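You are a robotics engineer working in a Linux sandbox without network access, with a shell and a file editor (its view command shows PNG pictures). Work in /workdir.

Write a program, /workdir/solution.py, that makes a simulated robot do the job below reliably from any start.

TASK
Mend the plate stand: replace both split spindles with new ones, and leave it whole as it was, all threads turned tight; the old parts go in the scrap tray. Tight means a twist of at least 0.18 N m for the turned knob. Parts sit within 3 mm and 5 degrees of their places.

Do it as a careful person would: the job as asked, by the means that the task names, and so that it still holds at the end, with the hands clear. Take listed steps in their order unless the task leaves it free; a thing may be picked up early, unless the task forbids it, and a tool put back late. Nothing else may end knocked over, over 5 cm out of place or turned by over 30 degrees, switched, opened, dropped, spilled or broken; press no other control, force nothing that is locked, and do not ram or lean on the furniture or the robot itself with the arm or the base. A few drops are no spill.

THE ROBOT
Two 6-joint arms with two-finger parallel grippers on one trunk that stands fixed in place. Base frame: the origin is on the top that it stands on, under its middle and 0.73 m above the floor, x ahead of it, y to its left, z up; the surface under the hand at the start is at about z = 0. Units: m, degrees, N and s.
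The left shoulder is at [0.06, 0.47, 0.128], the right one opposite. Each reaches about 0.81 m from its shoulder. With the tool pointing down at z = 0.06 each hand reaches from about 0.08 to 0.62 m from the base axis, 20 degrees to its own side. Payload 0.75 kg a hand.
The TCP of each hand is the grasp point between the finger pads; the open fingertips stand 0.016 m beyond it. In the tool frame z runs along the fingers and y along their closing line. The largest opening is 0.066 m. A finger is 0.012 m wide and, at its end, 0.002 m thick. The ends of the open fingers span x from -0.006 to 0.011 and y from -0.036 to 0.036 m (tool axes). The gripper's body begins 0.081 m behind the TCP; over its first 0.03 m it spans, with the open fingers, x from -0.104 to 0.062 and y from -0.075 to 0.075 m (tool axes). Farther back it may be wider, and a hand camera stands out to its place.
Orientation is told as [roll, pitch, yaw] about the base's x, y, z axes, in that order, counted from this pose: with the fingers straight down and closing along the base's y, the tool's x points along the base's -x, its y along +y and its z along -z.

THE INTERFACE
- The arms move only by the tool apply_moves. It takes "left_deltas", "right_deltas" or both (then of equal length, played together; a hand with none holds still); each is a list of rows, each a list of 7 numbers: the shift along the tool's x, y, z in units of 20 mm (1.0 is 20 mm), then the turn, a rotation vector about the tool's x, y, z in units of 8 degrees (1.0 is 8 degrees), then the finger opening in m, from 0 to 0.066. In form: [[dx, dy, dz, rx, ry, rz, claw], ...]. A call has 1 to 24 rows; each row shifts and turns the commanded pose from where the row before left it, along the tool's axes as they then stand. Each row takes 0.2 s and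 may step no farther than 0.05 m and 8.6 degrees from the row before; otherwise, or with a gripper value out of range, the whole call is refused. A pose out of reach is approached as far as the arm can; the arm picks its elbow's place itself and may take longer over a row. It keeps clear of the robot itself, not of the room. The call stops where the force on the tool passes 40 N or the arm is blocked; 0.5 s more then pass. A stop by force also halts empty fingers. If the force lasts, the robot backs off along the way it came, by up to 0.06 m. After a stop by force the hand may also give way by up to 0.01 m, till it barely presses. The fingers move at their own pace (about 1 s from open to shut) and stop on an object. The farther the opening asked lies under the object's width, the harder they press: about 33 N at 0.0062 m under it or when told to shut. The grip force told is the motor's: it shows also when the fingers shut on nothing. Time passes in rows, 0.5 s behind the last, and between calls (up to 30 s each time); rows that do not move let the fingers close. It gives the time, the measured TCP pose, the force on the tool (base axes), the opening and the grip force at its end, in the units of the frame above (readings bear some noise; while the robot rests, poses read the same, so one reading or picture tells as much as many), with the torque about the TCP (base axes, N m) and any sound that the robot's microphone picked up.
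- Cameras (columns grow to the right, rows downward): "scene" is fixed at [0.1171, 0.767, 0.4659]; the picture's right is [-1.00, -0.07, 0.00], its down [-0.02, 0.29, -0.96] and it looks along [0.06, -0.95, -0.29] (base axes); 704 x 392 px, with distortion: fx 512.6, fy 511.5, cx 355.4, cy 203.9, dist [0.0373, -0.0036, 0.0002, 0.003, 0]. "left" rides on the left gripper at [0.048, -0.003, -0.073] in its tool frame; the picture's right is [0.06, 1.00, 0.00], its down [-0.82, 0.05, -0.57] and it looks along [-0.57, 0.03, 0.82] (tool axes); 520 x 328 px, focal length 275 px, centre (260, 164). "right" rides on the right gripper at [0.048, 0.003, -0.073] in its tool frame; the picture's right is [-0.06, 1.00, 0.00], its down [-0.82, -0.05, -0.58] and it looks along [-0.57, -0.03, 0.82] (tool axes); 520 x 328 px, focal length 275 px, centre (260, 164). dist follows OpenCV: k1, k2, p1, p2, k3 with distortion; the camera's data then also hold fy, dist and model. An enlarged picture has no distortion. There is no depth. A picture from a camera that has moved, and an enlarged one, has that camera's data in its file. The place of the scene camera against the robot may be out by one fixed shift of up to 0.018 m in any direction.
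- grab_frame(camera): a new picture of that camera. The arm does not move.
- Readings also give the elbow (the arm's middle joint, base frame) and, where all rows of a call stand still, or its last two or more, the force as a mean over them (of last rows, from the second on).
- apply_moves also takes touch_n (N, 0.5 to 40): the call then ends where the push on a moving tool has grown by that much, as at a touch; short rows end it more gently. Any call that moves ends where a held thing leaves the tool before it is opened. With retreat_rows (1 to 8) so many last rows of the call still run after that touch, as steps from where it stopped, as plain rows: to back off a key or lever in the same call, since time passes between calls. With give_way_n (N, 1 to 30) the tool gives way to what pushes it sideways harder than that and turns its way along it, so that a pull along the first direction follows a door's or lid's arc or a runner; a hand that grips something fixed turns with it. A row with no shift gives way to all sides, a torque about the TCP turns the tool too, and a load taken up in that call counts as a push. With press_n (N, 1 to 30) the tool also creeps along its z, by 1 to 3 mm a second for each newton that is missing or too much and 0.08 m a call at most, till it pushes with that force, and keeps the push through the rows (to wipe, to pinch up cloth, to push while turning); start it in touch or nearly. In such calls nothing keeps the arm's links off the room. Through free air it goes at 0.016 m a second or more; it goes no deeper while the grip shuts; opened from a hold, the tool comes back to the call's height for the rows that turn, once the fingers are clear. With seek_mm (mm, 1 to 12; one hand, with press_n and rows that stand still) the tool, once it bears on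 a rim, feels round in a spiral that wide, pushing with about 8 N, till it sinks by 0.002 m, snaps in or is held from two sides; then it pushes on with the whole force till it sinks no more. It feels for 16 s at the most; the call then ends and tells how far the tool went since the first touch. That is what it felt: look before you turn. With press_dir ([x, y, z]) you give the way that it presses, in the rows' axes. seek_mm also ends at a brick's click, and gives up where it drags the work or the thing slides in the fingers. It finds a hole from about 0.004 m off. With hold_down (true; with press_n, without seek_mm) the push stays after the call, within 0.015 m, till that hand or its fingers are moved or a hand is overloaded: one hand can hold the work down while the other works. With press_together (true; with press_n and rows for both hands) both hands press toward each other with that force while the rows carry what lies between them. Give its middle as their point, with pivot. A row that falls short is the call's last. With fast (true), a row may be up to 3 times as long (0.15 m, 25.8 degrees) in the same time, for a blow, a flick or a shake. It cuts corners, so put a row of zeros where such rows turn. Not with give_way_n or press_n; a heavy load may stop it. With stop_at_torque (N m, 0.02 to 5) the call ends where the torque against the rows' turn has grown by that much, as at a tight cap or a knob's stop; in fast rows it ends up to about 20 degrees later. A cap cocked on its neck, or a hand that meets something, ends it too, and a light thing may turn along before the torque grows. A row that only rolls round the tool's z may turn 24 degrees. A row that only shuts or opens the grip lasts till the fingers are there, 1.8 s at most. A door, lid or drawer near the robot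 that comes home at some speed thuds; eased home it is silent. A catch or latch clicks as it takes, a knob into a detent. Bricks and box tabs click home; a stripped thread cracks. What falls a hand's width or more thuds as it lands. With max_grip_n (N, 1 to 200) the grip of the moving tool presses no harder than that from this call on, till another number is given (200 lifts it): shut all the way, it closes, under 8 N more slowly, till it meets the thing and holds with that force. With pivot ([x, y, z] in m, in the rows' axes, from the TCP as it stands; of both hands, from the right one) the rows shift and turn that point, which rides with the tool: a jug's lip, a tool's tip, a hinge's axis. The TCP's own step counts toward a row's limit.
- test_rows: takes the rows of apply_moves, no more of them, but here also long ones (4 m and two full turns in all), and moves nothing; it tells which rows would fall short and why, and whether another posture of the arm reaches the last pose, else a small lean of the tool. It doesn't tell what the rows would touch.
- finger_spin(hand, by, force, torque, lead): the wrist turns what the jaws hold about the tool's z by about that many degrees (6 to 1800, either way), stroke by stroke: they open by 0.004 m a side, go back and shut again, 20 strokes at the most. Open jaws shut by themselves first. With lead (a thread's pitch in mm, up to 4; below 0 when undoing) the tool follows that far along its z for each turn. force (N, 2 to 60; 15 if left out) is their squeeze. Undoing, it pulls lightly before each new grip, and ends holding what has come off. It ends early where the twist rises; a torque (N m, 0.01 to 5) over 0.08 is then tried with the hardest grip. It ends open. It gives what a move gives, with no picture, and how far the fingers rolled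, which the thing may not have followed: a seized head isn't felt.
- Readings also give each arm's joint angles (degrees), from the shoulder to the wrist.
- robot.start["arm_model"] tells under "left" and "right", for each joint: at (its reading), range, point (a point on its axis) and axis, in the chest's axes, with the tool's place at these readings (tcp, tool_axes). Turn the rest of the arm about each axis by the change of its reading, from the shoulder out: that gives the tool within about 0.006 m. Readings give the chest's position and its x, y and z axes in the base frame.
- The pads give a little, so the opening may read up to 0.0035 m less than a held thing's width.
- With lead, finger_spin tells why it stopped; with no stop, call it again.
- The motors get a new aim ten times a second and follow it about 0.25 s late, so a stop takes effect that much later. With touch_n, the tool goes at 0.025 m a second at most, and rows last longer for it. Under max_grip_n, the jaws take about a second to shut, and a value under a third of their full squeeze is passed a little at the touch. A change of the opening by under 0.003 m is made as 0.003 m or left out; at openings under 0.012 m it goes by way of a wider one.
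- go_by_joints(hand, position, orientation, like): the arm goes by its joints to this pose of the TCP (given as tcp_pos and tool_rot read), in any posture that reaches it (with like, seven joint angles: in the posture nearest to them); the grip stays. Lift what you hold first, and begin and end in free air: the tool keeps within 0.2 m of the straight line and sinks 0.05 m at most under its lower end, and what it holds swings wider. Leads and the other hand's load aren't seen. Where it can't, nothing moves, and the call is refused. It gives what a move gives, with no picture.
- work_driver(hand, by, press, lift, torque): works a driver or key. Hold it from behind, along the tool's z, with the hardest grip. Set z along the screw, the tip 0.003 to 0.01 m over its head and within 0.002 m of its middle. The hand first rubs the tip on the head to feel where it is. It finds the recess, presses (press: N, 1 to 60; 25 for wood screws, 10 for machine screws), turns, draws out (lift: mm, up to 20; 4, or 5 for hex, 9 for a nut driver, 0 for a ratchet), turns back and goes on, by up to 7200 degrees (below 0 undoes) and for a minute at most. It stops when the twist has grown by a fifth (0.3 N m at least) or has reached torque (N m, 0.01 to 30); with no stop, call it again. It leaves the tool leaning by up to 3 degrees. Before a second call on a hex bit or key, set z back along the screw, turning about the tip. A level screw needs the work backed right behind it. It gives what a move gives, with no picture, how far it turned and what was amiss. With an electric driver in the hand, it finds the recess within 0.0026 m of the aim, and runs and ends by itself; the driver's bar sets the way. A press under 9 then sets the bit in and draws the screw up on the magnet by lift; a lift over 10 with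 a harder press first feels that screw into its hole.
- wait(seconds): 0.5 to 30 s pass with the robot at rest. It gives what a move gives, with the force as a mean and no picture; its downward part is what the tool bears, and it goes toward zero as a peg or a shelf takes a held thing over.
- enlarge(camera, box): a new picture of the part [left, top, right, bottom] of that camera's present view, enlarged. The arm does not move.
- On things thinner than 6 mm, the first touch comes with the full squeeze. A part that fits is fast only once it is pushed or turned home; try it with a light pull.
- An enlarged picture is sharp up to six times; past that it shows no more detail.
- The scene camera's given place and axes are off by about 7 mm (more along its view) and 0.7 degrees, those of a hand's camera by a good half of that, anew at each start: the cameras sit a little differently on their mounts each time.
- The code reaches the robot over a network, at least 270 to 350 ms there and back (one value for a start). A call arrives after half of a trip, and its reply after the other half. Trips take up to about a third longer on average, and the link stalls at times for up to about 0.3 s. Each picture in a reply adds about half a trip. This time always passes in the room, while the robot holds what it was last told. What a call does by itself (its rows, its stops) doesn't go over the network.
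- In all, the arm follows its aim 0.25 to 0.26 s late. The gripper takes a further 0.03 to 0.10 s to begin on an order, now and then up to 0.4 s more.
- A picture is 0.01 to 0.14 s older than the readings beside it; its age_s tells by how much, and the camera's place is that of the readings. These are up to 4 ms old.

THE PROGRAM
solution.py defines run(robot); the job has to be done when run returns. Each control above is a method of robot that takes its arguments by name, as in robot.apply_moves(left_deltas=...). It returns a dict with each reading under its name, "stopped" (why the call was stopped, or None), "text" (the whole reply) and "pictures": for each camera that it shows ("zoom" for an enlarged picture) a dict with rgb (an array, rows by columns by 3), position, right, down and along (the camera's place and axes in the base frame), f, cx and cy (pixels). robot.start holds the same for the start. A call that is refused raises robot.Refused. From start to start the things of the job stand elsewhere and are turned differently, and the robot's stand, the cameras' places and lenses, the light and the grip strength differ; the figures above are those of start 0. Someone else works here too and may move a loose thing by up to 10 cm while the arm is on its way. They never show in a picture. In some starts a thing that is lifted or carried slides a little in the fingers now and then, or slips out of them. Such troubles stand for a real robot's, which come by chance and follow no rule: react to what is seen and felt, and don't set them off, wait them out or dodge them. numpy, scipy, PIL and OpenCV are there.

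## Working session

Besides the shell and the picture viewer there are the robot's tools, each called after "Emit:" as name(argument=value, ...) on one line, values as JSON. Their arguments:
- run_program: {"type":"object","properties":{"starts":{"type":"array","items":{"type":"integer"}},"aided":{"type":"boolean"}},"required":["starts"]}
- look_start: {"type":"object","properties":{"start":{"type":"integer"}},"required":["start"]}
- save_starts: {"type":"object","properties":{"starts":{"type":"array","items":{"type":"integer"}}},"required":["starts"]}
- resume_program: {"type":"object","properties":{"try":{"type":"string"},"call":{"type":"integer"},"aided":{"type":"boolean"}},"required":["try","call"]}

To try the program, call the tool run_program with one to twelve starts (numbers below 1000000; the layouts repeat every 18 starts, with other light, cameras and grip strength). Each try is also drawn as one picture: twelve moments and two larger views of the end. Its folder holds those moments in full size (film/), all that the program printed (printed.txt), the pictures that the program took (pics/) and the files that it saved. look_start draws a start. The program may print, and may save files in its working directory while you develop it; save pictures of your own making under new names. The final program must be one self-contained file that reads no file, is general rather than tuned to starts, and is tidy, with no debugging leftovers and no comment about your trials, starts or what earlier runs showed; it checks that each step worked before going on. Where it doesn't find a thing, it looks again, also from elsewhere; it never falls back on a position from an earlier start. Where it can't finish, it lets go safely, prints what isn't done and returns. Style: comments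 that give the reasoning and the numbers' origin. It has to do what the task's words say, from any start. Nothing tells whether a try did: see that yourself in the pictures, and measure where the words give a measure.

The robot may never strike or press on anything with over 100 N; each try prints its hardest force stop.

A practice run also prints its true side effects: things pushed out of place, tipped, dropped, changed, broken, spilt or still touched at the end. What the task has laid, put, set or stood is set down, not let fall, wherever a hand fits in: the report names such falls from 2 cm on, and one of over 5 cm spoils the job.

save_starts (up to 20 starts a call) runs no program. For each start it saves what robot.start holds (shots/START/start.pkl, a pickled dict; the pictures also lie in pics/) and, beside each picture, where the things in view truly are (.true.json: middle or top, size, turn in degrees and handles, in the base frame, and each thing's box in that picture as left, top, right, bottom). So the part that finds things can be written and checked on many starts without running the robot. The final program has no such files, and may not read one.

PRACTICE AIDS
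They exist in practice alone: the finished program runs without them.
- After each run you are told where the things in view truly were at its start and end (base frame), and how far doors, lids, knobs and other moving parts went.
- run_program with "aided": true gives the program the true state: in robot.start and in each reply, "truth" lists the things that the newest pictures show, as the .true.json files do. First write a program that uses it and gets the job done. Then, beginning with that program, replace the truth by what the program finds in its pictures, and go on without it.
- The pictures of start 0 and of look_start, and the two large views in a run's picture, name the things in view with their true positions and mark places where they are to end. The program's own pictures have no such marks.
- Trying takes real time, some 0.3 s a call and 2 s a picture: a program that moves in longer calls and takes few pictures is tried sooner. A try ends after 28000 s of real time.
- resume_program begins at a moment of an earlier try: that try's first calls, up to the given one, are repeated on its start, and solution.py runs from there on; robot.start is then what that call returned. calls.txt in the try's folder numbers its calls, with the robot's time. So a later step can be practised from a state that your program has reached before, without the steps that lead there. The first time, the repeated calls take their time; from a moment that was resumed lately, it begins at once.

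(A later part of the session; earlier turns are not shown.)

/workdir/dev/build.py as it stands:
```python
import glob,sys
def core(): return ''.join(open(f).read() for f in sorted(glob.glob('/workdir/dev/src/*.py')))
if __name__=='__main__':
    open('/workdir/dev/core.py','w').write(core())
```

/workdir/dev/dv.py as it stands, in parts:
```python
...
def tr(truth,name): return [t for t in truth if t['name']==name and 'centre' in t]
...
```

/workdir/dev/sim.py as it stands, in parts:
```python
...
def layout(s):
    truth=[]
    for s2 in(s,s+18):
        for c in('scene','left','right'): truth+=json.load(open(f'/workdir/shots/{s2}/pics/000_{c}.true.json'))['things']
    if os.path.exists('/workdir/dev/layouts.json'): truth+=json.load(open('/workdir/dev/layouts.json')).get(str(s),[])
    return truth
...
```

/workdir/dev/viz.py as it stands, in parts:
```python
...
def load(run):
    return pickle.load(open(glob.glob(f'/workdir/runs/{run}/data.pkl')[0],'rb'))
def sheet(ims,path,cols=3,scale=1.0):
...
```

```bash
cd /workdir; cat dev/src/g_job.py
```

```text
# ------------------------------------------------------------------ the job

def spins(T, count=48):
    """Poses of a round thing, each turned about its own axis in equal steps."""
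    return (T[..., None, :, :] @ flat(0, 0, np.arange(count) * 2 * np.pi / count)).reshape(-1, 4, 4)


def grasps(height, tilts, offset=2):
    """Tool poses in a thing's frame, closing along its y on the point `height` mm up its z. The pads'
    middle lies 2 mm along the tool's x from the TCP, and a little beyond it they hold best."""
    return tool_pose(height * MM * Z, 0, np.array(tilts) * DEG) @ pose((-offset * MM, 0, -3 * MM))


def seat_at(x, z):
    """A place in the stand's front row."""
    return pose(np.array([x, ROW_Y, z]) * MM)


NUDGED = spread(0.7, 0.3) * ON_TABLE                # what a touch may do to a light thing on the table
SHIFTED = spread((1, 0.3, 1), (0.7, 3, 0.7))        # and to a thing in the fingers, in the tool's axes
SEATED = spread(0.4, 0.3)                           # the play of a part in its place
BOTH_WAYS = flat(0, 0, np.array([0, np.pi]))
# The thread, found by trial: 1 mm a turn, and it lets go of a knob 6 mm above the rail.
PITCH, THREAD, STROKE = 1 * MM, 6 * MM, 270 * DEG
KNOB_GRASP, KNOB_WIDTH = grasps(20, [0], offset=0), 0.029        # on the axis, or the stand is swung round


class Job:
    def __init__(self, world):
        self.world, self.arms, self.stand = world, world.arms, world.stand
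        self.sights = []

    # ---- planning

    def merit(self, arm, tools, gap, ignore=()):
        """How well the arm can work at these tool poses and come down to them, in m of room; -1 if not at
        all. A stretched elbow or wrist turns the motors' scatter into millimetres, so it counts against."""
        q, least = np.nan_to_num(arm.solve(tools)), np.array([1.5, 4]) * MM
        room = arm.room(tools, gap, ignore=ignore)
        free = (room > least).all(-1)
        room[free] = np.minimum(room[free], arm.room(raised(tools[free], 0.06), gap, ignore=ignore))
        stretch = np.maximum(0, 80 - q[..., 2] / DEG)**2 / 400 + np.maximum(0, 35 - q[..., 4] / DEG)**2 / 200
        return np.where((room > least).all(-1), np.minimum(room, (0.008, 0.025)) @ (0.7, 0.35) - stretch * MM, -1)

    def choose(self, thing, starts, holds, goals, gap, liking=0):
        """The arm and the tool pose in the thing's frame that do best both at one of its equal `starts`
        and at one of the `goals`; `liking` is added for each of the holds."""
        options = []
        for arm in self.arms:
            here = self.merit(arm, starts @ holds[:, None], gap, [thing])
            there, able = np.full(len(holds), -1.0), here.max(1) > -1
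            there[able] = self.merit(arm, goals @ holds[able, None], gap, [thing]).max(1)
            score = np.minimum(here.max(1), there) + 0.15 * (here.max(1) + there) + liking
            k = score.argmax()
            options.append((score[k], arm, inv(thing.T) @ starts[here[k].argmax()] @ holds[k]))
        score, arm, grasp = max(options, key=lambda o: o[0])
        if score < -0.5:
            raise Trouble(f"no hand can take the {thing.name} where it has to go")
        return arm, grasp

    def best_goal(self, arm, goals, liking=0):
        """Of equal goals for what the arm holds, the one that suits it best."""
        tools = goals @ inv(arm.held.local)
        score = self.merit(arm, tools, arm.gap + 0.016, [arm.held]) + liking
        if score.max() < -0.5:
            raise Trouble(f"the {arm.name} hand cannot take the {arm.held.name} where it has to go")
        return goals[score.argmax()]

    def elbow_room(self, thing, poses):
        """How far a thing on the table would be from all else at each of the poses."""
        world, cell = self.world, 0.005
        grid = np.mgrid[-30:150, -120:120, 3:4].reshape(3, -1).T * cell
        room = np.min([np.linalg.norm(grid - ball[:3], axis=1) - ball[3] for ball in world.fixtures if ball[2] < 0.1]
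                      + [other.distance(grid, solid=True) for other in world.known
                         if other is not thing and other.parent is None], 0).reshape(180, 240)
        spots = np.round((thing.footprint() @ np.swapaxes(poses[:, :2, :2], 1, 2) + poses[:, None, :2, 3]) / cell).astype(int)
        return room[np.clip(spots[..., 0] + 30, 0, 179), np.clip(spots[..., 1] + 120, 0, 239)].min(1)

    def free_places(self, thing, arm=None):
        """Places in front of the robot to set a part down, with a liking for those well clear and near.
        If an arm holds the part, only those within its reach."""
        x, y, yaw = self.world.rng.uniform((0.1, -0.38, -np.pi), (0.38, 0.38, np.pi), (4000, 3)).T
        poses = flat(x, y, yaw)
        if arm:
            poses = poses[arm.slack(arm.solve(poses @ inv(thing.local))) > 2 * DEG]
        room = self.elbow_room(thing, poses)
        liking = 0.25 * np.minimum(room, 0.075) - 0.02 * np.linalg.norm(poses[:, :2, 3] - thing.p[:2], axis=1)
        keep = np.argsort(-liking if arm else -np.minimum(room, 0.025), kind="stable")[:400]
        keep = keep[room[keep] > 0.012]
        if not len(keep):
            raise Trouble(f"no room on the table for the {thing.name}")
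        return poses[keep], liking[keep]

    # ---- handling

    def withdraw(self, arm):
        """Take a hand out of the way, high up in front of its own shoulder."""
        side = np.sign(arm.shoulder[1, 3])
        places = np.array([tool_pose((x, side * y, 0.32), 0) for x in (0.22, 0.3) for y in (0.4, 0.46)])
        if min(apart(arm.T, T)[0] for T in places) > 0.03:
            arm.travel(places[np.minimum(arm.room(places, OPEN).min(1), 0.06).argmax()])

    def approach(self, arm, thing, grasp, width):
        """Come down on a thing with open fingers, looking twice on the way."""
        arm.rest(width + 0.016)
        arm.travel(raised(thing.T @ grasp, 0.06))
        self.world.look(arm)
        arm.line(raised(thing.T @ grasp, 0.034))
        self.world.look(arm)
        arm.line(thing.T @ grasp, step=0.008)
        arm.settle(thing.T @ grasp, 0.9 * MM, tries=4)

    def close_on(self, arm, thing, width):
        arm.rest(0)
        if not width - 0.0045 < arm.gap < width + 0.002:            # the pads give by up to 3.5 mm
            raise Trouble(f"the fingers missed the {thing.name}")

    def take_up(self, arm, thing, height):
        """Lift what the fingers have closed on."""
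        under = thing.parent
        thing.attach(arm.tool)
        arm.held = thing
        thing.loosen(spread(1, 1.5), arm.T)
        arm.line(raised(arm.T, height), step=0.006)
        if under:
            under.loosen(NUDGED)

    def fetch(self, thing, starts, holds, width, goals, liking=0, height=0.03):
        """Pick a thing up so that it can be taken to one of the goals. Returns the arm that has it."""
        for arm in self.arms:
            if arm.held is thing:
                return arm
            self.withdraw(arm)
        arm, grasp = self.choose(thing, starts, holds, goals, width + 0.016, liking)
        self.approach(arm, thing, grasp, width)
        self.close_on(arm, thing, width)
        self.take_up(arm, thing, height)
        return arm

    def carry(self, arm, goal, height):
        """Bring what the arm holds to `height` above the goal, and see how it lies in the fingers."""
        arm.travel(raised(goal, height) @ inv(arm.held.local))
        arm.held.loosen(SHIFTED, arm.T)
        self.world.look(arm)

    def release(self, arm, parent, local, sigma):
        thing, arm.held = arm.held, None
        arm.rest(arm.gap + 0.016)
        thing.put(parent, local, sigma)
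        arm.line(raised(arm.T, 0.045), step=0.012)

    def set_down(self, arm):
        """Stand what the arm holds on a free part of the table."""
        thing = arm.held
        goal = self.best_goal(arm, *self.free_places(thing, arm))
        self.carry(arm, goal, 0.04)
        arm.line(raised(goal, 3 * MM) @ inv(thing.local), step=0.01)
        arm.line(raised(goal, -2 * MM) @ inv(thing.local), step=0.003, touching=True)
        self.release(arm, None, flat(*thing.p[:2], heading(thing.T[:3, 0])), spread(2, 1) * ON_TABLE)
        self.world.look(arm)

    def watch(self, arm, points, anew=False):
        """Look from the side at what the arm holds, with the other hand's camera. Best is to look along
        the fingers' closing line, about which the thing may have swung; `anew` asks for another side."""
        world, other = self.world, self.world.other(arm)
        if anew or not self.sights:
            other.rest(OPEN)
            options, target = [], points.mean(0)
            for T, view in world.vantages(other, [target], (0.14, 0.34), (8, 50), 120):
                sight, distance = unit(target - view.T[:3, 3]), np.linalg.norm(target - view.T[:3, 3])
                score = 2 * view.visible(points, world.known).mean() + abs(sight @ arm.T[:3, 1]) - distance - 0.5 * abs(sight[2])
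                options.append((score - sum(0.7 * max(0, sight @ old)**4 for old in self.sights), T, sight))
            if options:
                _, T, sight = max(options, key=lambda o: o[0])
                self.sights.append(sight)
                other.travel(T)
        arm.held.loosen(SHIFTED, arm.T)
        world.look(other if self.sights else None)
        world.look(arm)

    def fit_on(self, arm, seat, entry, mates, depth=0):
        """Lower what the arm holds until its `mates` (points in its frame) have gone into or over theirs,
        which they meet `entry` above the seat (a pose on the stand), then push it on down to `depth`.
        A landing scatters by about 1 mm and the fits take 1.4 mm, so it may need a few."""
        thing, bias = arm.held, np.zeros(3)
        points = np.r_[mates, mates, [(thing.lo + thing.hi) / 2]]

        def over(height):
            return pose(height * Z - bias) @ self.stand.T @ seat @ inv(thing.local)

        def offsets():
            return apply(thing.T, mates) - apply(self.stand.T @ seat, mates)

        def watch(anew=False):
            self.watch(arm, apply(self.stand.T @ seat, np.r_[mates + entry * Z, mates + (entry + 0.01) * Z]), anew)

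        self.sights = []
        self.carry(arm, self.stand.T @ seat, entry + 0.025)
        for attempt in range(9):
            arm.line(over(entry + 6 * MM))
            watch(attempt % 3 == 2)
            arm.settle(over(entry + 2.5 * MM), 0.6 * MM, apply(thing.local, points))
            before = offsets()
            arm.line(over(entry - 1 * MM), touching=True)
            bias[:2] += 0.3 * (offsets() - before).mean(0)[:2]
            LOG('land', attempt, before.ravel() * 1000, offsets().ravel() * 1000)
            arm.line(over(entry - 5.5 * MM), step=0.002, touching=True)
            self.stand.loosen(NUDGED)
            LOG('down', offsets().ravel() * 1000)
            if offsets()[:, 2].max() < entry - 2.5 * MM:        # the hand sank; did the thing, or only swing?
                watch()
                LOG('seen', offsets().ravel() * 1000)
                if offsets()[:, 2].max() < entry - 2.5 * MM:
                    break
            arm.line(raised(arm.T, 8 * MM), touching=True)
        else:
            raise Trouble(f"the {thing.name} does not go into its place")
        bias[:] = 0
        for attempt in range(12):
            height = offsets()[:, 2].max()
            if height < depth + 2 * MM:
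                return
            arm.line(over(max(height - 7 * MM, depth - 1.5 * MM)), step=0.003, touching=True)
            if attempt and stuck:                               # on a ledge: work it round a little
                for a in np.arange(5) * np.pi / 2:
                    arm.line(pose(turn(2, a + attempt) @ X * 1.3 * MM * (a < 6)) @ over(max(height - 4 * MM, depth)), touching=True)
            self.stand.loosen(NUDGED)
            watch()
            stuck = offsets()[:, 2].max() > height - 2.5 * MM
            LOG('push', offsets().ravel() * 1000, stuck)
        raise Trouble(f"the {thing.name} does not go all the way down")

    # ---- the knobs

    def knob_tools(self, arm, stand, end):
        """The upright tool pose on a knob in the middle of a stroke, for a stack of poses of the stand."""
        p = (stand @ seat_at(POST_X[end], KNOB_Z) @ KNOB_GRASP[0])[..., :3, 3]
        return tool_pose(p, heading(p - arm.base.p))

    def knob_slack(self, stand, end):
        """For each arm, how far its joints keep from their limits above a knob."""
        return np.array([np.minimum(*(arm.slack(arm.solve(raised(self.knob_tools(arm, stand, end), h))) for h in (0, 0.06)))
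                         for arm in self.arms])

    def slide_stand(self, goal):
        """Draw the stand along by its back rail, at the end that has farther to go."""
        stand = self.stand
        x = np.linspace(-110, 110, 11) * MM
        tilts = np.arange(-30, 31, 10)
        holds = (flat(x, 0.0452, 0)[:, None, None] @ BOTH_WAYS[:, None] @ grasps(110, tilts)).reshape(-1, 4, 4)
        way = np.linalg.norm((goal @ holds - stand.T @ holds)[:, :3, 3], axis=1)
        liking = 0.02 * way / way.max() - 0.005 * angle(holds[:, :3, 2], -Z)
        options = []
        for arm in self.arms:
            self.withdraw(arm)
        for arm in self.arms:
            ends = np.minimum(self.merit(arm, stand.T @ holds, 0.04), self.merit(arm, goal @ holds, 0.04, self.world.riders(stand)))
            ends[abs(arm.solve(stand.T @ holds) - arm.solve(goal @ holds))[:, 5] > np.pi] = -1        # the wrist would wrap
            options.append(((ends + liking).max(), arm, holds[(ends + liking).argmax()]))
        score, arm, grasp = max(options, key=lambda o: o[0])
        if score < -0.5:
            raise Trouble("no hand can slide the plate stand")
        self.approach(arm, stand, grasp, 0.024)
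        self.close_on(arm, stand, 0.024)
        arm.line(raised(goal @ grasp, 1 * MM), step=0.005, touching=True)
        arm.rest(0.044)
        stand.put(None, goal, spread(6, 3) * ON_TABLE)
        arm.line(raised(arm.T, 0.06))
        self.world.look(arm)

    def bring_in_reach(self):
        """A knob close to the trunk can't be turned from straight above. Then slide the stand, as
        little as will do."""
        for _ in range(4):
            stand = self.stand.T
            if all(self.knob_slack(stand, end).max() > 0.8 * DEG for end in (0, 1)):
                return
            x, y, yaw = self.world.rng.normal(size=(3, 6000)) * [[0.03], [0.02], [12 * DEG]]
            poses = flat(stand[0, 3] + x, stand[1, 3] + y, heading(stand[:3, 0]) + yaw)
            slack = np.min([self.knob_slack(poses, end).max(0) for end in (0, 1)], 0)
            feet = sum(np.linalg.norm(((poses - stand) @ [foot * MM, 0, 0, 1]), axis=1) for foot in POST_X)
            cost = feet + 3 * np.maximum(0, 0.03 - self.elbow_room(self.stand, poses)) + 2 * np.maximum(0, 2.2 * DEG - slack)
            LOG('slide', x[cost.argmin()], y[cost.argmin()], yaw[cost.argmin()] / DEG, cost.min(), feet[cost.argmin()])
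            self.slide_stand(poses[cost.argmin()])
        raise Trouble("a knob stays out of reach")

    def stroke_start(self, arm, knob, way):
        """The tool's pose in the knob's frame from which a whole stroke can be made in that sense."""
        grasps_ = inv(knob.T) @ spins(pose(knob.p), 72) @ KNOB_GRASP
        q = arm.solve(knob.T @ grasps_)
        if np.isnan(q).all():
            raise Trouble(f"the {arm.name} hand cannot reach the knob")
        return grasps_[np.nanargmin(abs(q[:, 5] + way * STROKE / 2))]

    def reach_knob(self, knob, end, way):
        self.bring_in_reach()
        arm = self.arms[self.knob_slack(self.stand.T, end).argmax()]
        self.withdraw(self.world.other(arm))
        self.approach(arm, knob, self.stroke_start(arm, knob, way), KNOB_WIDTH)
        return arm

    def regrip(self, arm, knob, end, way, height):
        """Let go, turn back and close on the knob again. The stand wanders with each stroke, so look."""
        arm.rest(KNOB_WIDTH + 0.017)
        arm.roll(-way * STROKE / 2 - arm.q_true[5])
        knob.put(self.stand, raised(seat_at(POST_X[end], KNOB_Z), np.clip(height, 0, THREAD)), spread((0.3, 0.3, 0.7), 0.5))
        self.stand.loosen(spread(2.5, 1) * ON_TABLE, knob.T)
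        self.world.look(arm)
        goal = knob.T @ self.stroke_start(arm, knob, way)
        LOG('regrip', self.knob_height(knob) * 1000, (arm.T[:3, 3] - goal[:3, 3]) * 1000, arm.torque[2])
        arm.settle(pose(goal[:3, 3], goal[:3, :3] @ turn(2, arm.q_true[5] - arm.solve(goal)[5])), 1.2 * MM, tries=3)
        self.close_on(arm, knob, KNOB_WIDTH)

    def knob_height(self, knob):
        return (inv(self.stand.T) @ knob.T)[2, 3] - KNOB_Z * MM

    def unscrew(self, end):
        knob = self.world.knobs[end]
        if knob.parent is self.stand:
            arm = self.reach_knob(knob, end, -1)
            self.close_on(arm, knob, KNOB_WIDTH)
            for stroke in range(10):
                if stroke:
                    self.regrip(arm, knob, end, -1, self.knob_height(knob) + PITCH * STROKE / (2 * np.pi))
                arm.roll(-STROKE)
            self.stand.loosen(spread(2.5, 1) * ON_TABLE, knob.T)
            self.take_up(arm, knob, 0.02)
            self.world.look(arm)
        for arm in self.arms:
            if arm.held is knob:
                self.set_down(arm)

    def screw_on(self, end):
        knob, seat = self.world.knobs[end], seat_at(POST_X[end], KNOB_Z)
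        self.bring_in_reach()
        arm = self.fetch(knob, spins(knob.T), KNOB_GRASP, KNOB_WIDTH, spins(self.stand.T @ seat))
        seats = spins(seat, 72)
        q = arm.solve(self.stand.T @ seats @ inv(knob.local))
        self.fit_on(arm, seats[np.nanargmin(abs(q[:, 5] + STROKE / 2))], (STUD_Z - KNOB_Z) * MM, np.zeros((1, 3)), THREAD)
        arm.held, height, running = None, THREAD, []
        for stroke in range(14):
            arm.line(raised(arm.T, -2 * MM), touching=True)
            if not arm.roll(STROKE, stop_at_torque=0.12):
                break
            running.append(arm.torque[2])
            self.regrip(arm, knob, end, 1, height - PITCH * STROKE / (2 * np.pi))
            height = self.knob_height(knob)
        self.regrip(arm, knob, end, 1, height - PITCH * STROKE / (4 * np.pi))
        LOG('seated after', stroke, np.array(running))
        arm.line(raised(arm.T, -2 * MM), touching=True)
        for _ in range(20):
            arm.roll(4 * DEG)
            LOG('twist', arm.torque[2])
            if arm.torque[2] - np.median(running) > 0.25:
                break
        arm.rest(KNOB_WIDTH + 0.017)
        arm.line(raised(arm.T, 0.05))
        self.stand.loosen(spread(2.5, 1) * ON_TABLE, knob.T)
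        self.world.look(arm)

    # ---- the rail and the spindles

    def fetch_rail(self, goals, height):
        rail, tilts = self.world.rail, np.arange(-30, 31, 5)
        holds = (BOTH_WAYS[:, None] @ grasps(17, tilts)).reshape(-1, 4, 4)
        return self.fetch(rail, rail.T[None], holds, 0.026, goals, np.tile(-abs(tilts) * 0.1 * MM, 2), height)

    def lift_rail(self):
        self.set_down(self.fetch_rail(self.free_places(self.world.rail)[0], 0.045))

    def replace_rail(self):
        seat = seat_at(0, RAIL_Z)
        arm = self.fetch_rail((self.stand.T @ seat)[None], 0.03)
        self.fit_on(arm, seat, (STUD_Z - RAIL_Z) * MM, np.outer(POST_X, X) * MM)
        self.release(arm, self.stand, seat, SEATED)

    def fetch_spindle(self, spindle, goals):
        tilts = np.arange(-85, 86, 5)
        return self.fetch(spindle, spins(spindle.T), grasps(128, tilts), 0.013, goals, -abs(tilts) * 0.03 * MM)

    def scrap(self, spindle):
        """Lay a spindle in the tray: its far end on the floor, the held end a little above it."""
        tray = self.world.tray
        taken = [np.sign(t.local[0, 3]) for t in self.world.row if t.parent is tray]
        lying = np.array([pose((side * 0.013, -way * 0.076, 0.011), turn(2, way * np.pi / 2) @ turn(1, np.pi / 2 - slope * DEG))
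                          for side in (-1, 1) if side not in taken for way in (-1, 1) for slope in (7, 13)])
        arm = self.fetch_spindle(spindle, spins(tray.T @ lying, 16))
        goal = inv(tray.T) @ self.best_goal(arm, spins(tray.T @ lying))
        self.carry(arm, tray.T @ goal, 0.05)
        arm.line(tray.T @ goal @ inv(spindle.local), step=0.008)
        self.release(arm, tray, goal, SEATED)
        spindle.known = False
        tray.loosen(NUDGED)

    def insert(self, spindle, hole):
        seat = seat_at(HOLE_X[hole], SEAT_Z)
        arm = self.fetch_spindle(spindle, spins(self.stand.T @ seat))
        seat = inv(self.stand.T) @ self.best_goal(arm, spins(self.stand.T @ seat))
        self.fit_on(arm, seat, (BASE_Z - SEAT_Z) * MM, np.zeros((1, 3)))
        self.release(arm, self.stand, seat, SEATED)
```

```bash
cd /workdir; cat dev/dv.py dev/aided.py dev/t26.py dev/t27.py; cat solution.py
```

```text
"""dev-only helpers"""
import builtins
import numpy as np
np.set_printoptions(precision=2,suppress=True,linewidth=200)
CUR={'w':None}
def LOG(*a):
    w=CUR['w']; print(f"#{w.robot.n if w else 0}",*[(round(x,3) if isinstance(x,float) else x) for x in a],flush=True)
builtins.LOG=LOG
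def quiet():
    import sys
    sys.stdout=sys.stderr=open('log.txt','w',buffering=1)
def say(*a):
    import sys
    print(*a); print(*a,file=sys.__stdout__,flush=True)
from core import *
import core
import pickle,time,glob,json,os,re,gzip,traceback
from viz import sheet
def draw(v,u,sc=2,col=(0,255,0),im=None):
    if im is None:
        im=cv2.resize(v.rgb,None,fx=sc,fy=sc,interpolation=cv2.INTER_CUBIC)
    for x in u: cv2.circle(im,tuple(np.round(((x+.5)*sc-.5)*4).astype(int).tolist()),3,col,-1,cv2.LINE_AA,2)
    return im
def tr(truth,name): return [t for t in truth if t['name']==name and 'centre' in t]
def TT(t): return flat(*t['centre'][:2],t['yaw']*DEG)
def from_truth(w,truth):
    for name,th in(('plate stand',w.stand),('spindle block',w.block),('scrap tray',w.tray),('plate stand leaflet',w.leaflet)):
        if tr(truth,name) and not th.known:
            t=tr(truth,name)[0]; th.put(None,TT(t)@(pose((0,-.097,0))@th.rests[0] if th is w.leaflet else np.eye(4)),spread(1,.5)*ON_TABLE)
            if th is w.stand:
                w.rail.put(th,pose((0,ROW_Y*MM,RAIL_Z*MM)),spread(.3,.1))
                for k,x in zip(w.knobs,POST_X): k.put(th,pose(np.array([x,ROW_Y,KNOB_Z])*MM),spread(.3,.2))
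                for k,x in zip(w.row,HOLE_X): k.put(th,pose(np.array([x,ROW_Y,SEAT_Z])*MM),spread(.3,.2))
            if th is w.block:
                for k,y in zip(w.spares,(-26,26)): k.put(th,pose(np.array([0,y,8])*MM),spread(.5,(1,1,0)))
class Spy:
    """logs the calls, counts them"""
    def __init__(s,robot,n=0): s.r=robot; s.n=n; s.start=robot.start; s.Refused=robot.Refused; s.loud=False; s.truth=robot.start.get('truth'); s.hist=[]
    def __getattr__(s,name):
        if name.startswith('__'): raise AttributeError(name)
        f=getattr(s.r,name)
        def g(**k):
            s.n+=1; r=f(**k)
            if r.get('truth'):
                s.truth=r['truth']
                with open('truth.jsonl','a') as o: o.write(json.dumps([s.n,[(t['name'],t['centre'],t['yaw'],t['tilt']) for t in s.truth if 'centre' in t]])+'\n')
            extra=[l for l in r['text'].split('\n') if l and not any(l.startswith(x) for x in('stops so far','time_s','left_','right_','chest','left joints','right joints'))]
            if name not in('grab_frame','enlarge'):
                h=k.get('hand') or('left' if 'left_deltas' in k else 'right')
                if s.loud or r.get('stopped') or extra:
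                    o={a:b for a,b in k.items() if 'deltas' not in a and a!='hand'}
                    print(f"   #{s.n} {r.get('time_s')} {h} {o or ''}",r.get(h+'_tcp_pos'),'F',r.get(h+'_ft_force'),r.get(h+'_ft_torque'),'gap',r.get(h+'_finger_gap'),r.get(h+'_grip_force'),extra or r.get('stopped') or '',flush=True)
            return r
        return g
def dump(path,w,**more):
    r=w.robot; w.robot=None
    for a in w.arms: a.robot=None
    with gzip.open(path,'wb',1) as f: pickle.dump((w,r.n,more),f)
    w.robot=r
    for a in w.arms: a.robot=r
def load(path):
    with gzip.open(path,'rb') as f: return pickle.load(f)
def rundir(run): return glob.glob(f'/workdir/runs/{run}')[0]
def resume(robot,run,name):
    w,n,more=load(f'{rundir(run)}/{name}.gz'); w.robot=Spy(robot,n); CUR['w']=w
    for a in w.arms: a.robot=w.robot
    return w,more
def show(w,name):
    for t in tr(w.robot.truth,name): print('   truth',name,t['centre'],t['yaw'],t['tilt'],t['foot_top_z'])
NAMES={'plate stand':['plate stand'],'top rail':['top rail'],'knob':['turned knob'],'spindle':['spindle','split spindle'],'new spindle':['spindle'],'spindle block':['spindle block'],'scrap tray':['scrap tray'],'leaflet':['plate stand leaflet']}
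def off_truth(w,t):
    c=[x for n in NAMES[t.name] for x in tr(w.robot.truth or [],n)]
    if not c: return None,None
    x=min(c,key=lambda x:np.linalg.norm(t.middle-x['centre'])); return np.array(x['centre'])-t.middle,x
def overlay(w,v,tag,sc=None):
    th=[t for t in w.things if t.known and t is not w.leaflet]; sc=sc or(1.5 if v.size[0]<600 else 1.15)
    im=draw(v,v.edges(th,th)[1] if th else [],sc=sc); cv2.putText(im,tag,(5,20),0,.7,(255,255,0),2); return im

def upgrade(w,v=None):
    """bring an old dump up to the present classes"""
    new=World.__new__(World); new.filter=Filter(); new.things=[]
    for t in w.things:
        shape={'plate stand':STAND,'top rail':RAIL,'knob':KNOB,'spindle':SPINDLE,'new spindle':SPINDLE,'spindle block':BLOCK,'scrap tray':TRAY,'leaflet':LEAFLET}[t.name]
        f=Thing(Filter(),t.name,**shape)
        for k,x in f.__dict__.items():
            if k not in t.__dict__ or k in('rests','core','edged'): setattr(t,k,x)
    if not hasattr(w,'upgraded') and w.row[0].known: w.row[0].paint=w.row[2].paint=DARK
    if v is not None and not hasattr(v,'table'):
        v.table=v.table_colour(w.known)
    return w
from dv import *
from sim import layout
def look(w,arm=None,box=None):
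    v=w.view(arm,box); n=w.robot.n
    dump(f'v{n:04d}.gz',w,view=v,arm=w.arms.index(arm) if arm else None,truth=w.robot.truth)
    for t in w.known:
        if t.parent is None and t is not w.leaflet:
            d,x=off_truth(w,t)
            if d is not None and .012<np.linalg.norm(d)<.13 and x['tilt']<10:
                LOG('MOVED',t.name,d*1000,x['yaw'],heading(t.T[:3,0])/DEG); t.put(None,TT(x),spread(2,1)*ON_TABLE)
    r=w.fit(v,[t for t in w.things if t is not w.leaflet])
    bad=' '.join(f'{t.name[:7]}:{n}/{s:.2f}' for t,(n,s) in r.items() if n>20 and s<.66)
    if bad: LOG('pic',arm.name if arm else 'scene','sur %.1f'%getattr(v,'surprise',0),bad)
    cv2.imwrite(f'o{n:04d}.jpg',overlay(w,v,str(n))[...,::-1])
    return r
World.look=look
def begin(robot):
    w=World(Spy(robot)); CUR['w']=w; st=robot.start; truth=list(st['truth'])
    for a in w.arms: calibrate_camera(w.view(a,picture=st['pictures'][a.name]),a.tool,a.gap)
    for k,a in enumerate((None,*w.arms)): dump(f's{k}.gz',w,view=w.view(a,picture=st['pictures'][a.name if a else 'scene']),arm=k-1 if a else None)
    grid=np.mgrid[0:53:4,-40:41:4,3:4].reshape(3,-1).T*.01; want=np.ones(len(grid))
    for k in range(4):
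        arm=w.arms[k%2]
        opts=[(T,v.visible(grid,[])) for T,v in w.vantages(arm,grid,(.45,.65),(55,90),150)]
        T,seen=max(opts,key=lambda o:o[1]@want); want[seen]*=.3
        arm.travel(T); dump(f's{k+3}.gz',w,view=w.view(arm),arm=k%2); truth=list(w.robot.truth)+truth
    from_truth(w,truth); from_truth(w,layout(int(os.getcwd().split('start')[-1])%18)); w.floor=0
    json.dump(truth,open('truth.json','w'))
    for a in(None,*w.arms): w.look(a)
    return w
def steps(w,first=0,last=99):
    j=Job(w)
    S=[(j.unscrew,0),(j.unscrew,1),(j.lift_rail,),(j.scrap,w.row[0]),(j.scrap,w.row[2]),(j.insert,w.spares[0],0),(j.insert,w.spares[1],2),(j.replace_rail,),(j.screw_on,0),(j.screw_on,1)]
    end='DONE'
    for i,(f,*a) in list(enumerate(S))[first:last]:
        dump(f'step{i}.gz',w); LOG('STEP',i,f.__name__)
        try: f(*a)
        except Exception as e:
            end=f'FAILED {i} {f.__name__} {e!r}'; traceback.print_exc(limit=-3); dump('fail.gz',w); [w.look(a) for a in(None,*w.arms)]; break
    else:
        for a in w.arms: j.withdraw(a)
    say(w.robot.n,end)
from sim import *
import sys
rng=np.random.default_rng(0)
def assemble(w):
    w.rail.parent,w.rail.local=w.stand,seat_at(0,RAIL_Z)
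    for k,x in zip(w.knobs,POST_X): k.parent,k.local=w.stand,seat_at(x,KNOB_Z)
    for k,x in zip(w.row,HOLE_X): k.parent,k.local=w.stand,seat_at(x,SEAT_Z)
    for k,y in zip(w.spares,(-26,26)): k.parent,k.local=w.block,pose(np.array([0,y,8])*MM)
for d in sorted(glob.glob('/workdir/runs/040*'))[int(sys.argv[1])::4]:
    truth=json.load(open(d+'/truth.json'))+layout(int(d[-3:])%18)
    for k in range(7):
        w,n,m=load(d+f'/s{k}.gz'); v=m['view']; upgrade(w,v); assemble(w); print(d[-3:],k,end=' '); t0=time.time()
        if v.table is None: print('no table'); continue
        for th,name in((w.stand,'plate stand'),(w.block,'spindle block'),(w.tray,'scrap tray'),(w.leaflet,'plate stand leaflet')):
            T=TT(tr(truth,name)[0])@(pose((0,-.097,0))@th.rests[0] if th is w.leaflet else np.eye(4))
            vis=v.visible(apply(T,th.core),[]).mean()
            f=search(v,w.riders(th),[],(.25,0),.5,rng); sym=1 if th in(w.stand,w.leaflet) else 2
            ok=[np.linalg.norm((F-T)[:2,3])<.06 and np.cos(sym*(heading(F[:3,0])-heading(T[:3,0])))>np.cos(sym*.25) for _,F in f]
            print(f'| {name[-5:]} {vis:.1f}',' '.join(f"{'*' if o else ' '}{s:.2f}" for o,(s,_) in zip(ok,f)),end=' ')
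        print(f'{time.time()-t0:.0f}s')
from sim import *
import sys
exec(open('t26.py').read().split('for d in')[0])
ims=[]
PAL=np.array([(200,200,120),(255,120,0),(0,0,0),(0,0,255),(255,0,0),(0,255,255),(128,128,128)])
for a in sys.argv[1:]:
    s,k=a.split('/'); d=f'/workdir/runs/040_start{s}'
    w,n,m=load(d+f'/s{k}.gz'); v=m['view']; upgrade(w,v); assemble(w); im=v.rgb.copy()
    for th,c in((w.stand,(0,255,0)),(w.block,(0,0,255)),(w.tray,(255,255,0)),(w.leaflet,(255,0,255))):
        th.local=search(v,w.riders(th),[],(.25,0),.5,rng)[0][1]
        draw(v,v.edges(w.riders(th),[],step=3)[1],1,c,im)
    px=np.stack(np.meshgrid(*(np.arange(0,z) for z in v.size)),-1)
    ims+=[cv2.resize(i,(520,328)) for i in(im,(v.paints(px)@PAL).astype(np.uint8))]
sheet(ims,'/workdir/pics/a.jpg',cols=4)
import sys; sys.path.insert(0,'/workdir/dev')
from aided import *
def run(robot):
    quiet(); steps(begin(robot))
```

```bash
cd /workdir/dev; export OPENBLAS_NUM_THREADS=1; python3 build.py; cat sim.py viz.py | head -80; cat > t28.py <<'E'
from sim import *
import sys
ims=[]
for s in sys.argv[1:]:
    d=glob.glob(f'/workdir/runs/040_start{s}')[0]
    for k in (0,1,3,4,5,6):
        w,n,m=load(d+f'/s{k}.gz'); ims.append(cv2.resize(m['view'].rgb,(330,208)))
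sheet(ims,'/workdir/pics/a.jpg',cols=6)
E
ls ../runs | grep ^040; python3 t28.py 100 101 102 104 113
```

```text
"""kinematic stand-in for the robot: checks planning and code paths only"""
from dv import *
class Sim:
    class Refused(Exception): pass
    def __init__(s,st):
        s.start=st; s.n=0; s.T={}; s.gap={}; s.w=None; s.strokes=0; s.tw=0; s.truth=None
        for h in('left','right'):
            s.T[h]=pose(st[h+'_tcp_pos'],Rotation.from_euler('xyz',st[h+'_tool_rot'],degrees=True).as_matrix()@DOWN); s.gap[h]=.066
    def apply_moves(s,**k):
        s.n+=1; stop=None; h='left' if 'left_deltas' in k else 'right'; a=s.w.arms[h=='right']
        for r in k[h+'_deltas']:
            r=np.array(r); assert np.linalg.norm(r[:3])*.02<=.05 and(np.linalg.norm(r[3:6])*8<=8.6 or(not r[:5].any() and abs(r[5])<=3)),r
            s.T[h]=s.T[h]@pose(r[:3]*.02,rot(r[3:6]*8*DEG)); s.gap[h]=r[6]
        if s.gap[h]<.005:
            p=apply(s.T[h],[0,0,.004])[None]; t=min([t for t in s.w.things if t.known],key=lambda t:t.distance(p)[0])
            s.gap[h]={'knob':.0275,'top rail':.025,'plate stand':.023}.get(t.name,.012)
        if 'stop_at_torque' in k:
            s.strokes+=1; s.tw=0
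            if s.strokes%9==0: stop='torque'
        else: s.tw+=.03*(len(k[h+'_deltas'])==1)
        out=dict(stopped=stop,text='')
        for h in s.T:
            out.update({h+'_tcp_pos':s.T[h][:3,3],h+'_tool_rot':Rotation.from_matrix(s.T[h][:3,:3]@DOWN).as_euler('xyz',degrees=True),h+'_finger_gap':s.gap[h],h+'_grip_force':30,h+'_ft_force':np.zeros(3),h+'_ft_torque':np.array([0,0,s.tw])})
        return out
def layout(s):
    truth=[]
    for s2 in(s,s+18):
        for c in('scene','left','right'): truth+=json.load(open(f'/workdir/shots/{s2}/pics/000_{c}.true.json'))['things']
    if os.path.exists('/workdir/dev/layouts.json'): truth+=json.load(open('/workdir/dev/layouts.json')).get(str(s),[])
    return truth
def simworld(s):
    Lag.__call__=lambda self,q,way:0*q; Lag.learn=lambda *a:0; World.look=lambda *a,**k:{}
    r=Sim(pickle.load(open(f'/workdir/shots/{s}/start.pkl','rb'))); w=World(r); r.w=w; CUR['w']=w; from_truth(w,layout(s)); return w
import numpy as np, cv2, pickle, glob
def load(run):
    return pickle.load(open(glob.glob(f'/workdir/runs/{run}/data.pkl')[0],'rb'))
def sheet(ims,path,cols=3,scale=1.0):
    ims=[cv2.resize(i,None,fx=scale,fy=scale,interpolation=cv2.INTER_CUBIC if scale>1 else cv2.INTER_AREA) if scale!=1 else i for i in ims]
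    h=max(i.shape[0] for i in ims); w=max(i.shape[1] for i in ims); rows=-(-len(ims)//cols)
    W=np.zeros((rows*h,cols*w,3),np.uint8)
    for k,i in enumerate(ims):
        if i.ndim==2: i=np.dstack([i]*3)
        W[k//cols*h:k//cols*h+i.shape[0],k%cols*w:k%cols*w+i.shape[1]]=i
    cv2.imwrite(path,W[...,::-1])
040_start100
040_start101
040_start102
040_start103
040_start104
040_start105
040_start106
040_start107
040_start109
040_start110
040_start111
040_start113
```

View /workdir/pics/a.jpg

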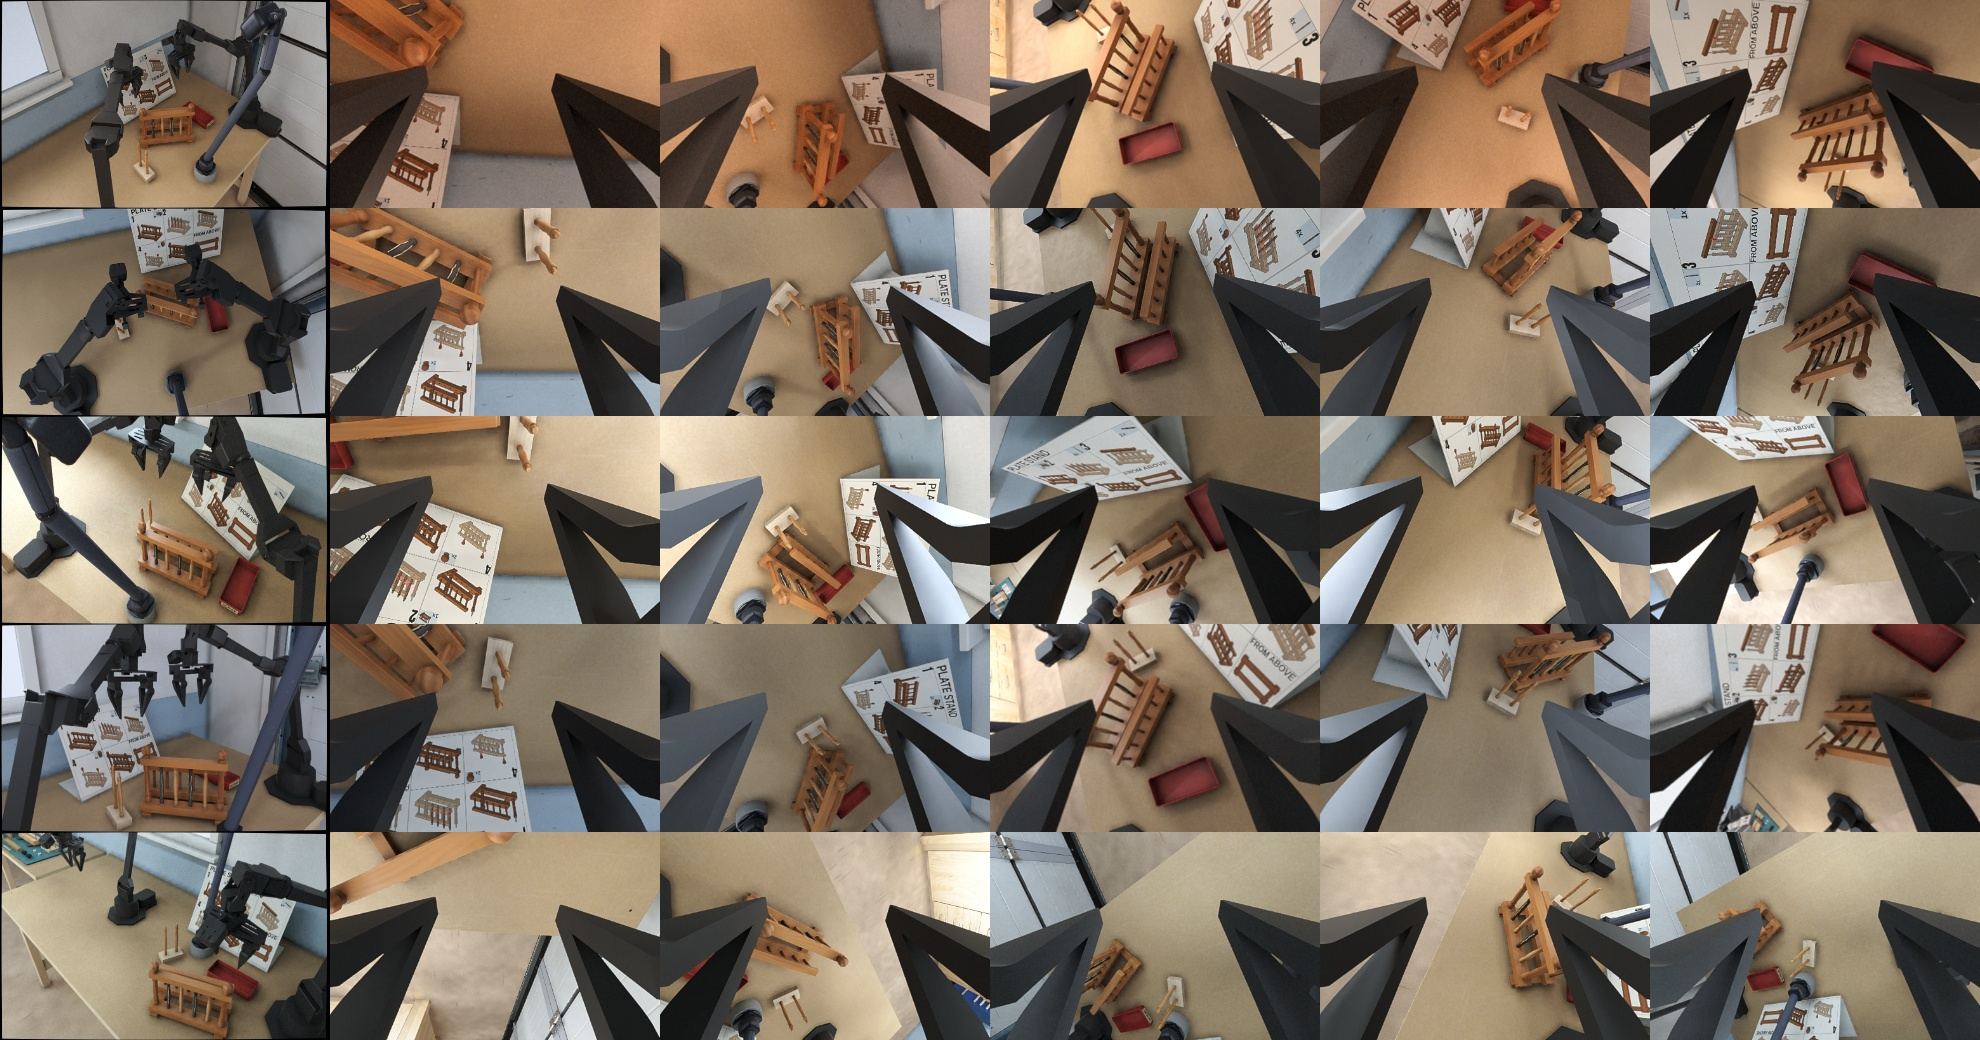

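```bash
cd /workdir/dev; export OPENBLAS_NUM_THREADS=1; python3 - <<'E'
from sim import *
for s in range(18):
    t=layout(s); print(s,*[f"{n[-6:]} {np.array(tr(t,n)[0]['centre'][:2])} {tr(t,n)[0]['yaw']:.0f} |" if tr(t,n) else '- |' for n in('plate stand','spindle block','scrap tray','plate stand leaflet')])
print(sorted({x['name'] for s in range(18) for x in layout(s)}))
E
python3 t27.py 100/4 101/6 102/4 104/0 113/0 113/6 100/0 101/0
```

```text
0  stand [ 0.37 -0.05] -90 |  block [0.13 0.14] -118 | p tray [ 0.26 -0.26] -90 | eaflet [0.58 0.02] -93 |
1  stand [ 0.2  -0.04] -61 |  block [0.26 0.18] -87 | p tray [ 0.16 -0.26] -90 | eaflet [ 0.5 -0. ] -98 |
2  stand [ 0.26 -0.04] -100 |  block [0.03 0.14] -81 | p tray [ 0.16 -0.26] -90 | eaflet [ 0.48 -0.08] -88 |
3  stand [ 0.18 -0.1 ] -86 |  block [0.25 0.13] -77 | p tray [ 0.21 -0.3 ] -90 | eaflet [ 0.48 -0.16] -75 |
4  stand [ 0.36 -0.03] -80 |  block [0.17 0.17] -112 | p tray [ 0.26 -0.26] -90 | eaflet [0.6  0.04] -82 |
5  stand [0.27 0.16] 113 |  block [ 0.13 -0.07] 66 | p tray [0.05 0.2 ] 4 | eaflet [-0.17  0.07] 93 |
6  stand [ 0.29 -0.03] -78 |  block [0.19 0.19] -111 | p tray [ 0.26 -0.26] -90 | eaflet [0.59 0.01] -91 |
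7  stand [ 0.31 -0.03] -89 |  block [0.14 0.07] -79 | p tray [ 0.26 -0.26] -90 | eaflet [0.52 0.06] -86 |
8  stand [ 0.34 -0.04] -81 |  block [0.14 0.06] -118 | p tray [ 0.26 -0.26] -90 | eaflet [ 0.56 -0.13] -89 |
9  stand [ 0.22 -0.09] -95 |  block [0.14 0.11] -85 | p tray [ 0.21 -0.3 ] -90 | eaflet [ 0.45 -0.19] -83 |
10  stand [ 0.29 -0.04] -127 |  block [0.21 0.2 ] -93 | p tray [ 0.26 -0.26] -90 | eaflet [ 0.6  -0.12] -93 |
11  stand [ 0.34 -0.04] -118 |  block [0.28 0.21] -82 | p tray [ 0.26 -0.26] -90 | eaflet [ 0.6  -0.14] -89 |
12  stand [ 0.21 -0.02] -84 |  block [0.27 0.17] -91 | p tray [ 0.26 -0.26] -90 | eaflet [ 0.54 -0.09] -111 |
13  stand [ 0.24 -0.04] -99 |  block [0.23 0.18] -62 | p tray [ 0.26 -0.26] -90 | eaflet [ 0.51 -0.06] -77 |
14  stand [ 0.25 -0.07] -139 |  block [0.34 0.13] -97 | p tray [ 0.31 -0.3 ] -90 | eaflet [0.63 0.  ] -81 |
15  stand [ 0.24 -0.03] -121 |  block [0.28 0.2 ] -85 | p tray [ 0.26 -0.26] -90 | eaflet [ 0.53 -0.08] -99 |
16  stand [ 0.2  -0.07] -93 |  block [0.34 0.12] -101 | p tray [ 0.39 -0.14] 28 | eaflet [ 0.61 -0.17] -90 |
17  stand [ 0.21 -0.08] -82 |  block [0.1  0.15] -113 | p tray [ 0.16 -0.3 ] -90 | eaflet [ 0.46 -0.07] -99 |
['plate stand', 'plate stand leaflet', 'scrap tray', 'spindle', 'spindle block', 'split spindle', 'top rail', 'turned knob']
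```

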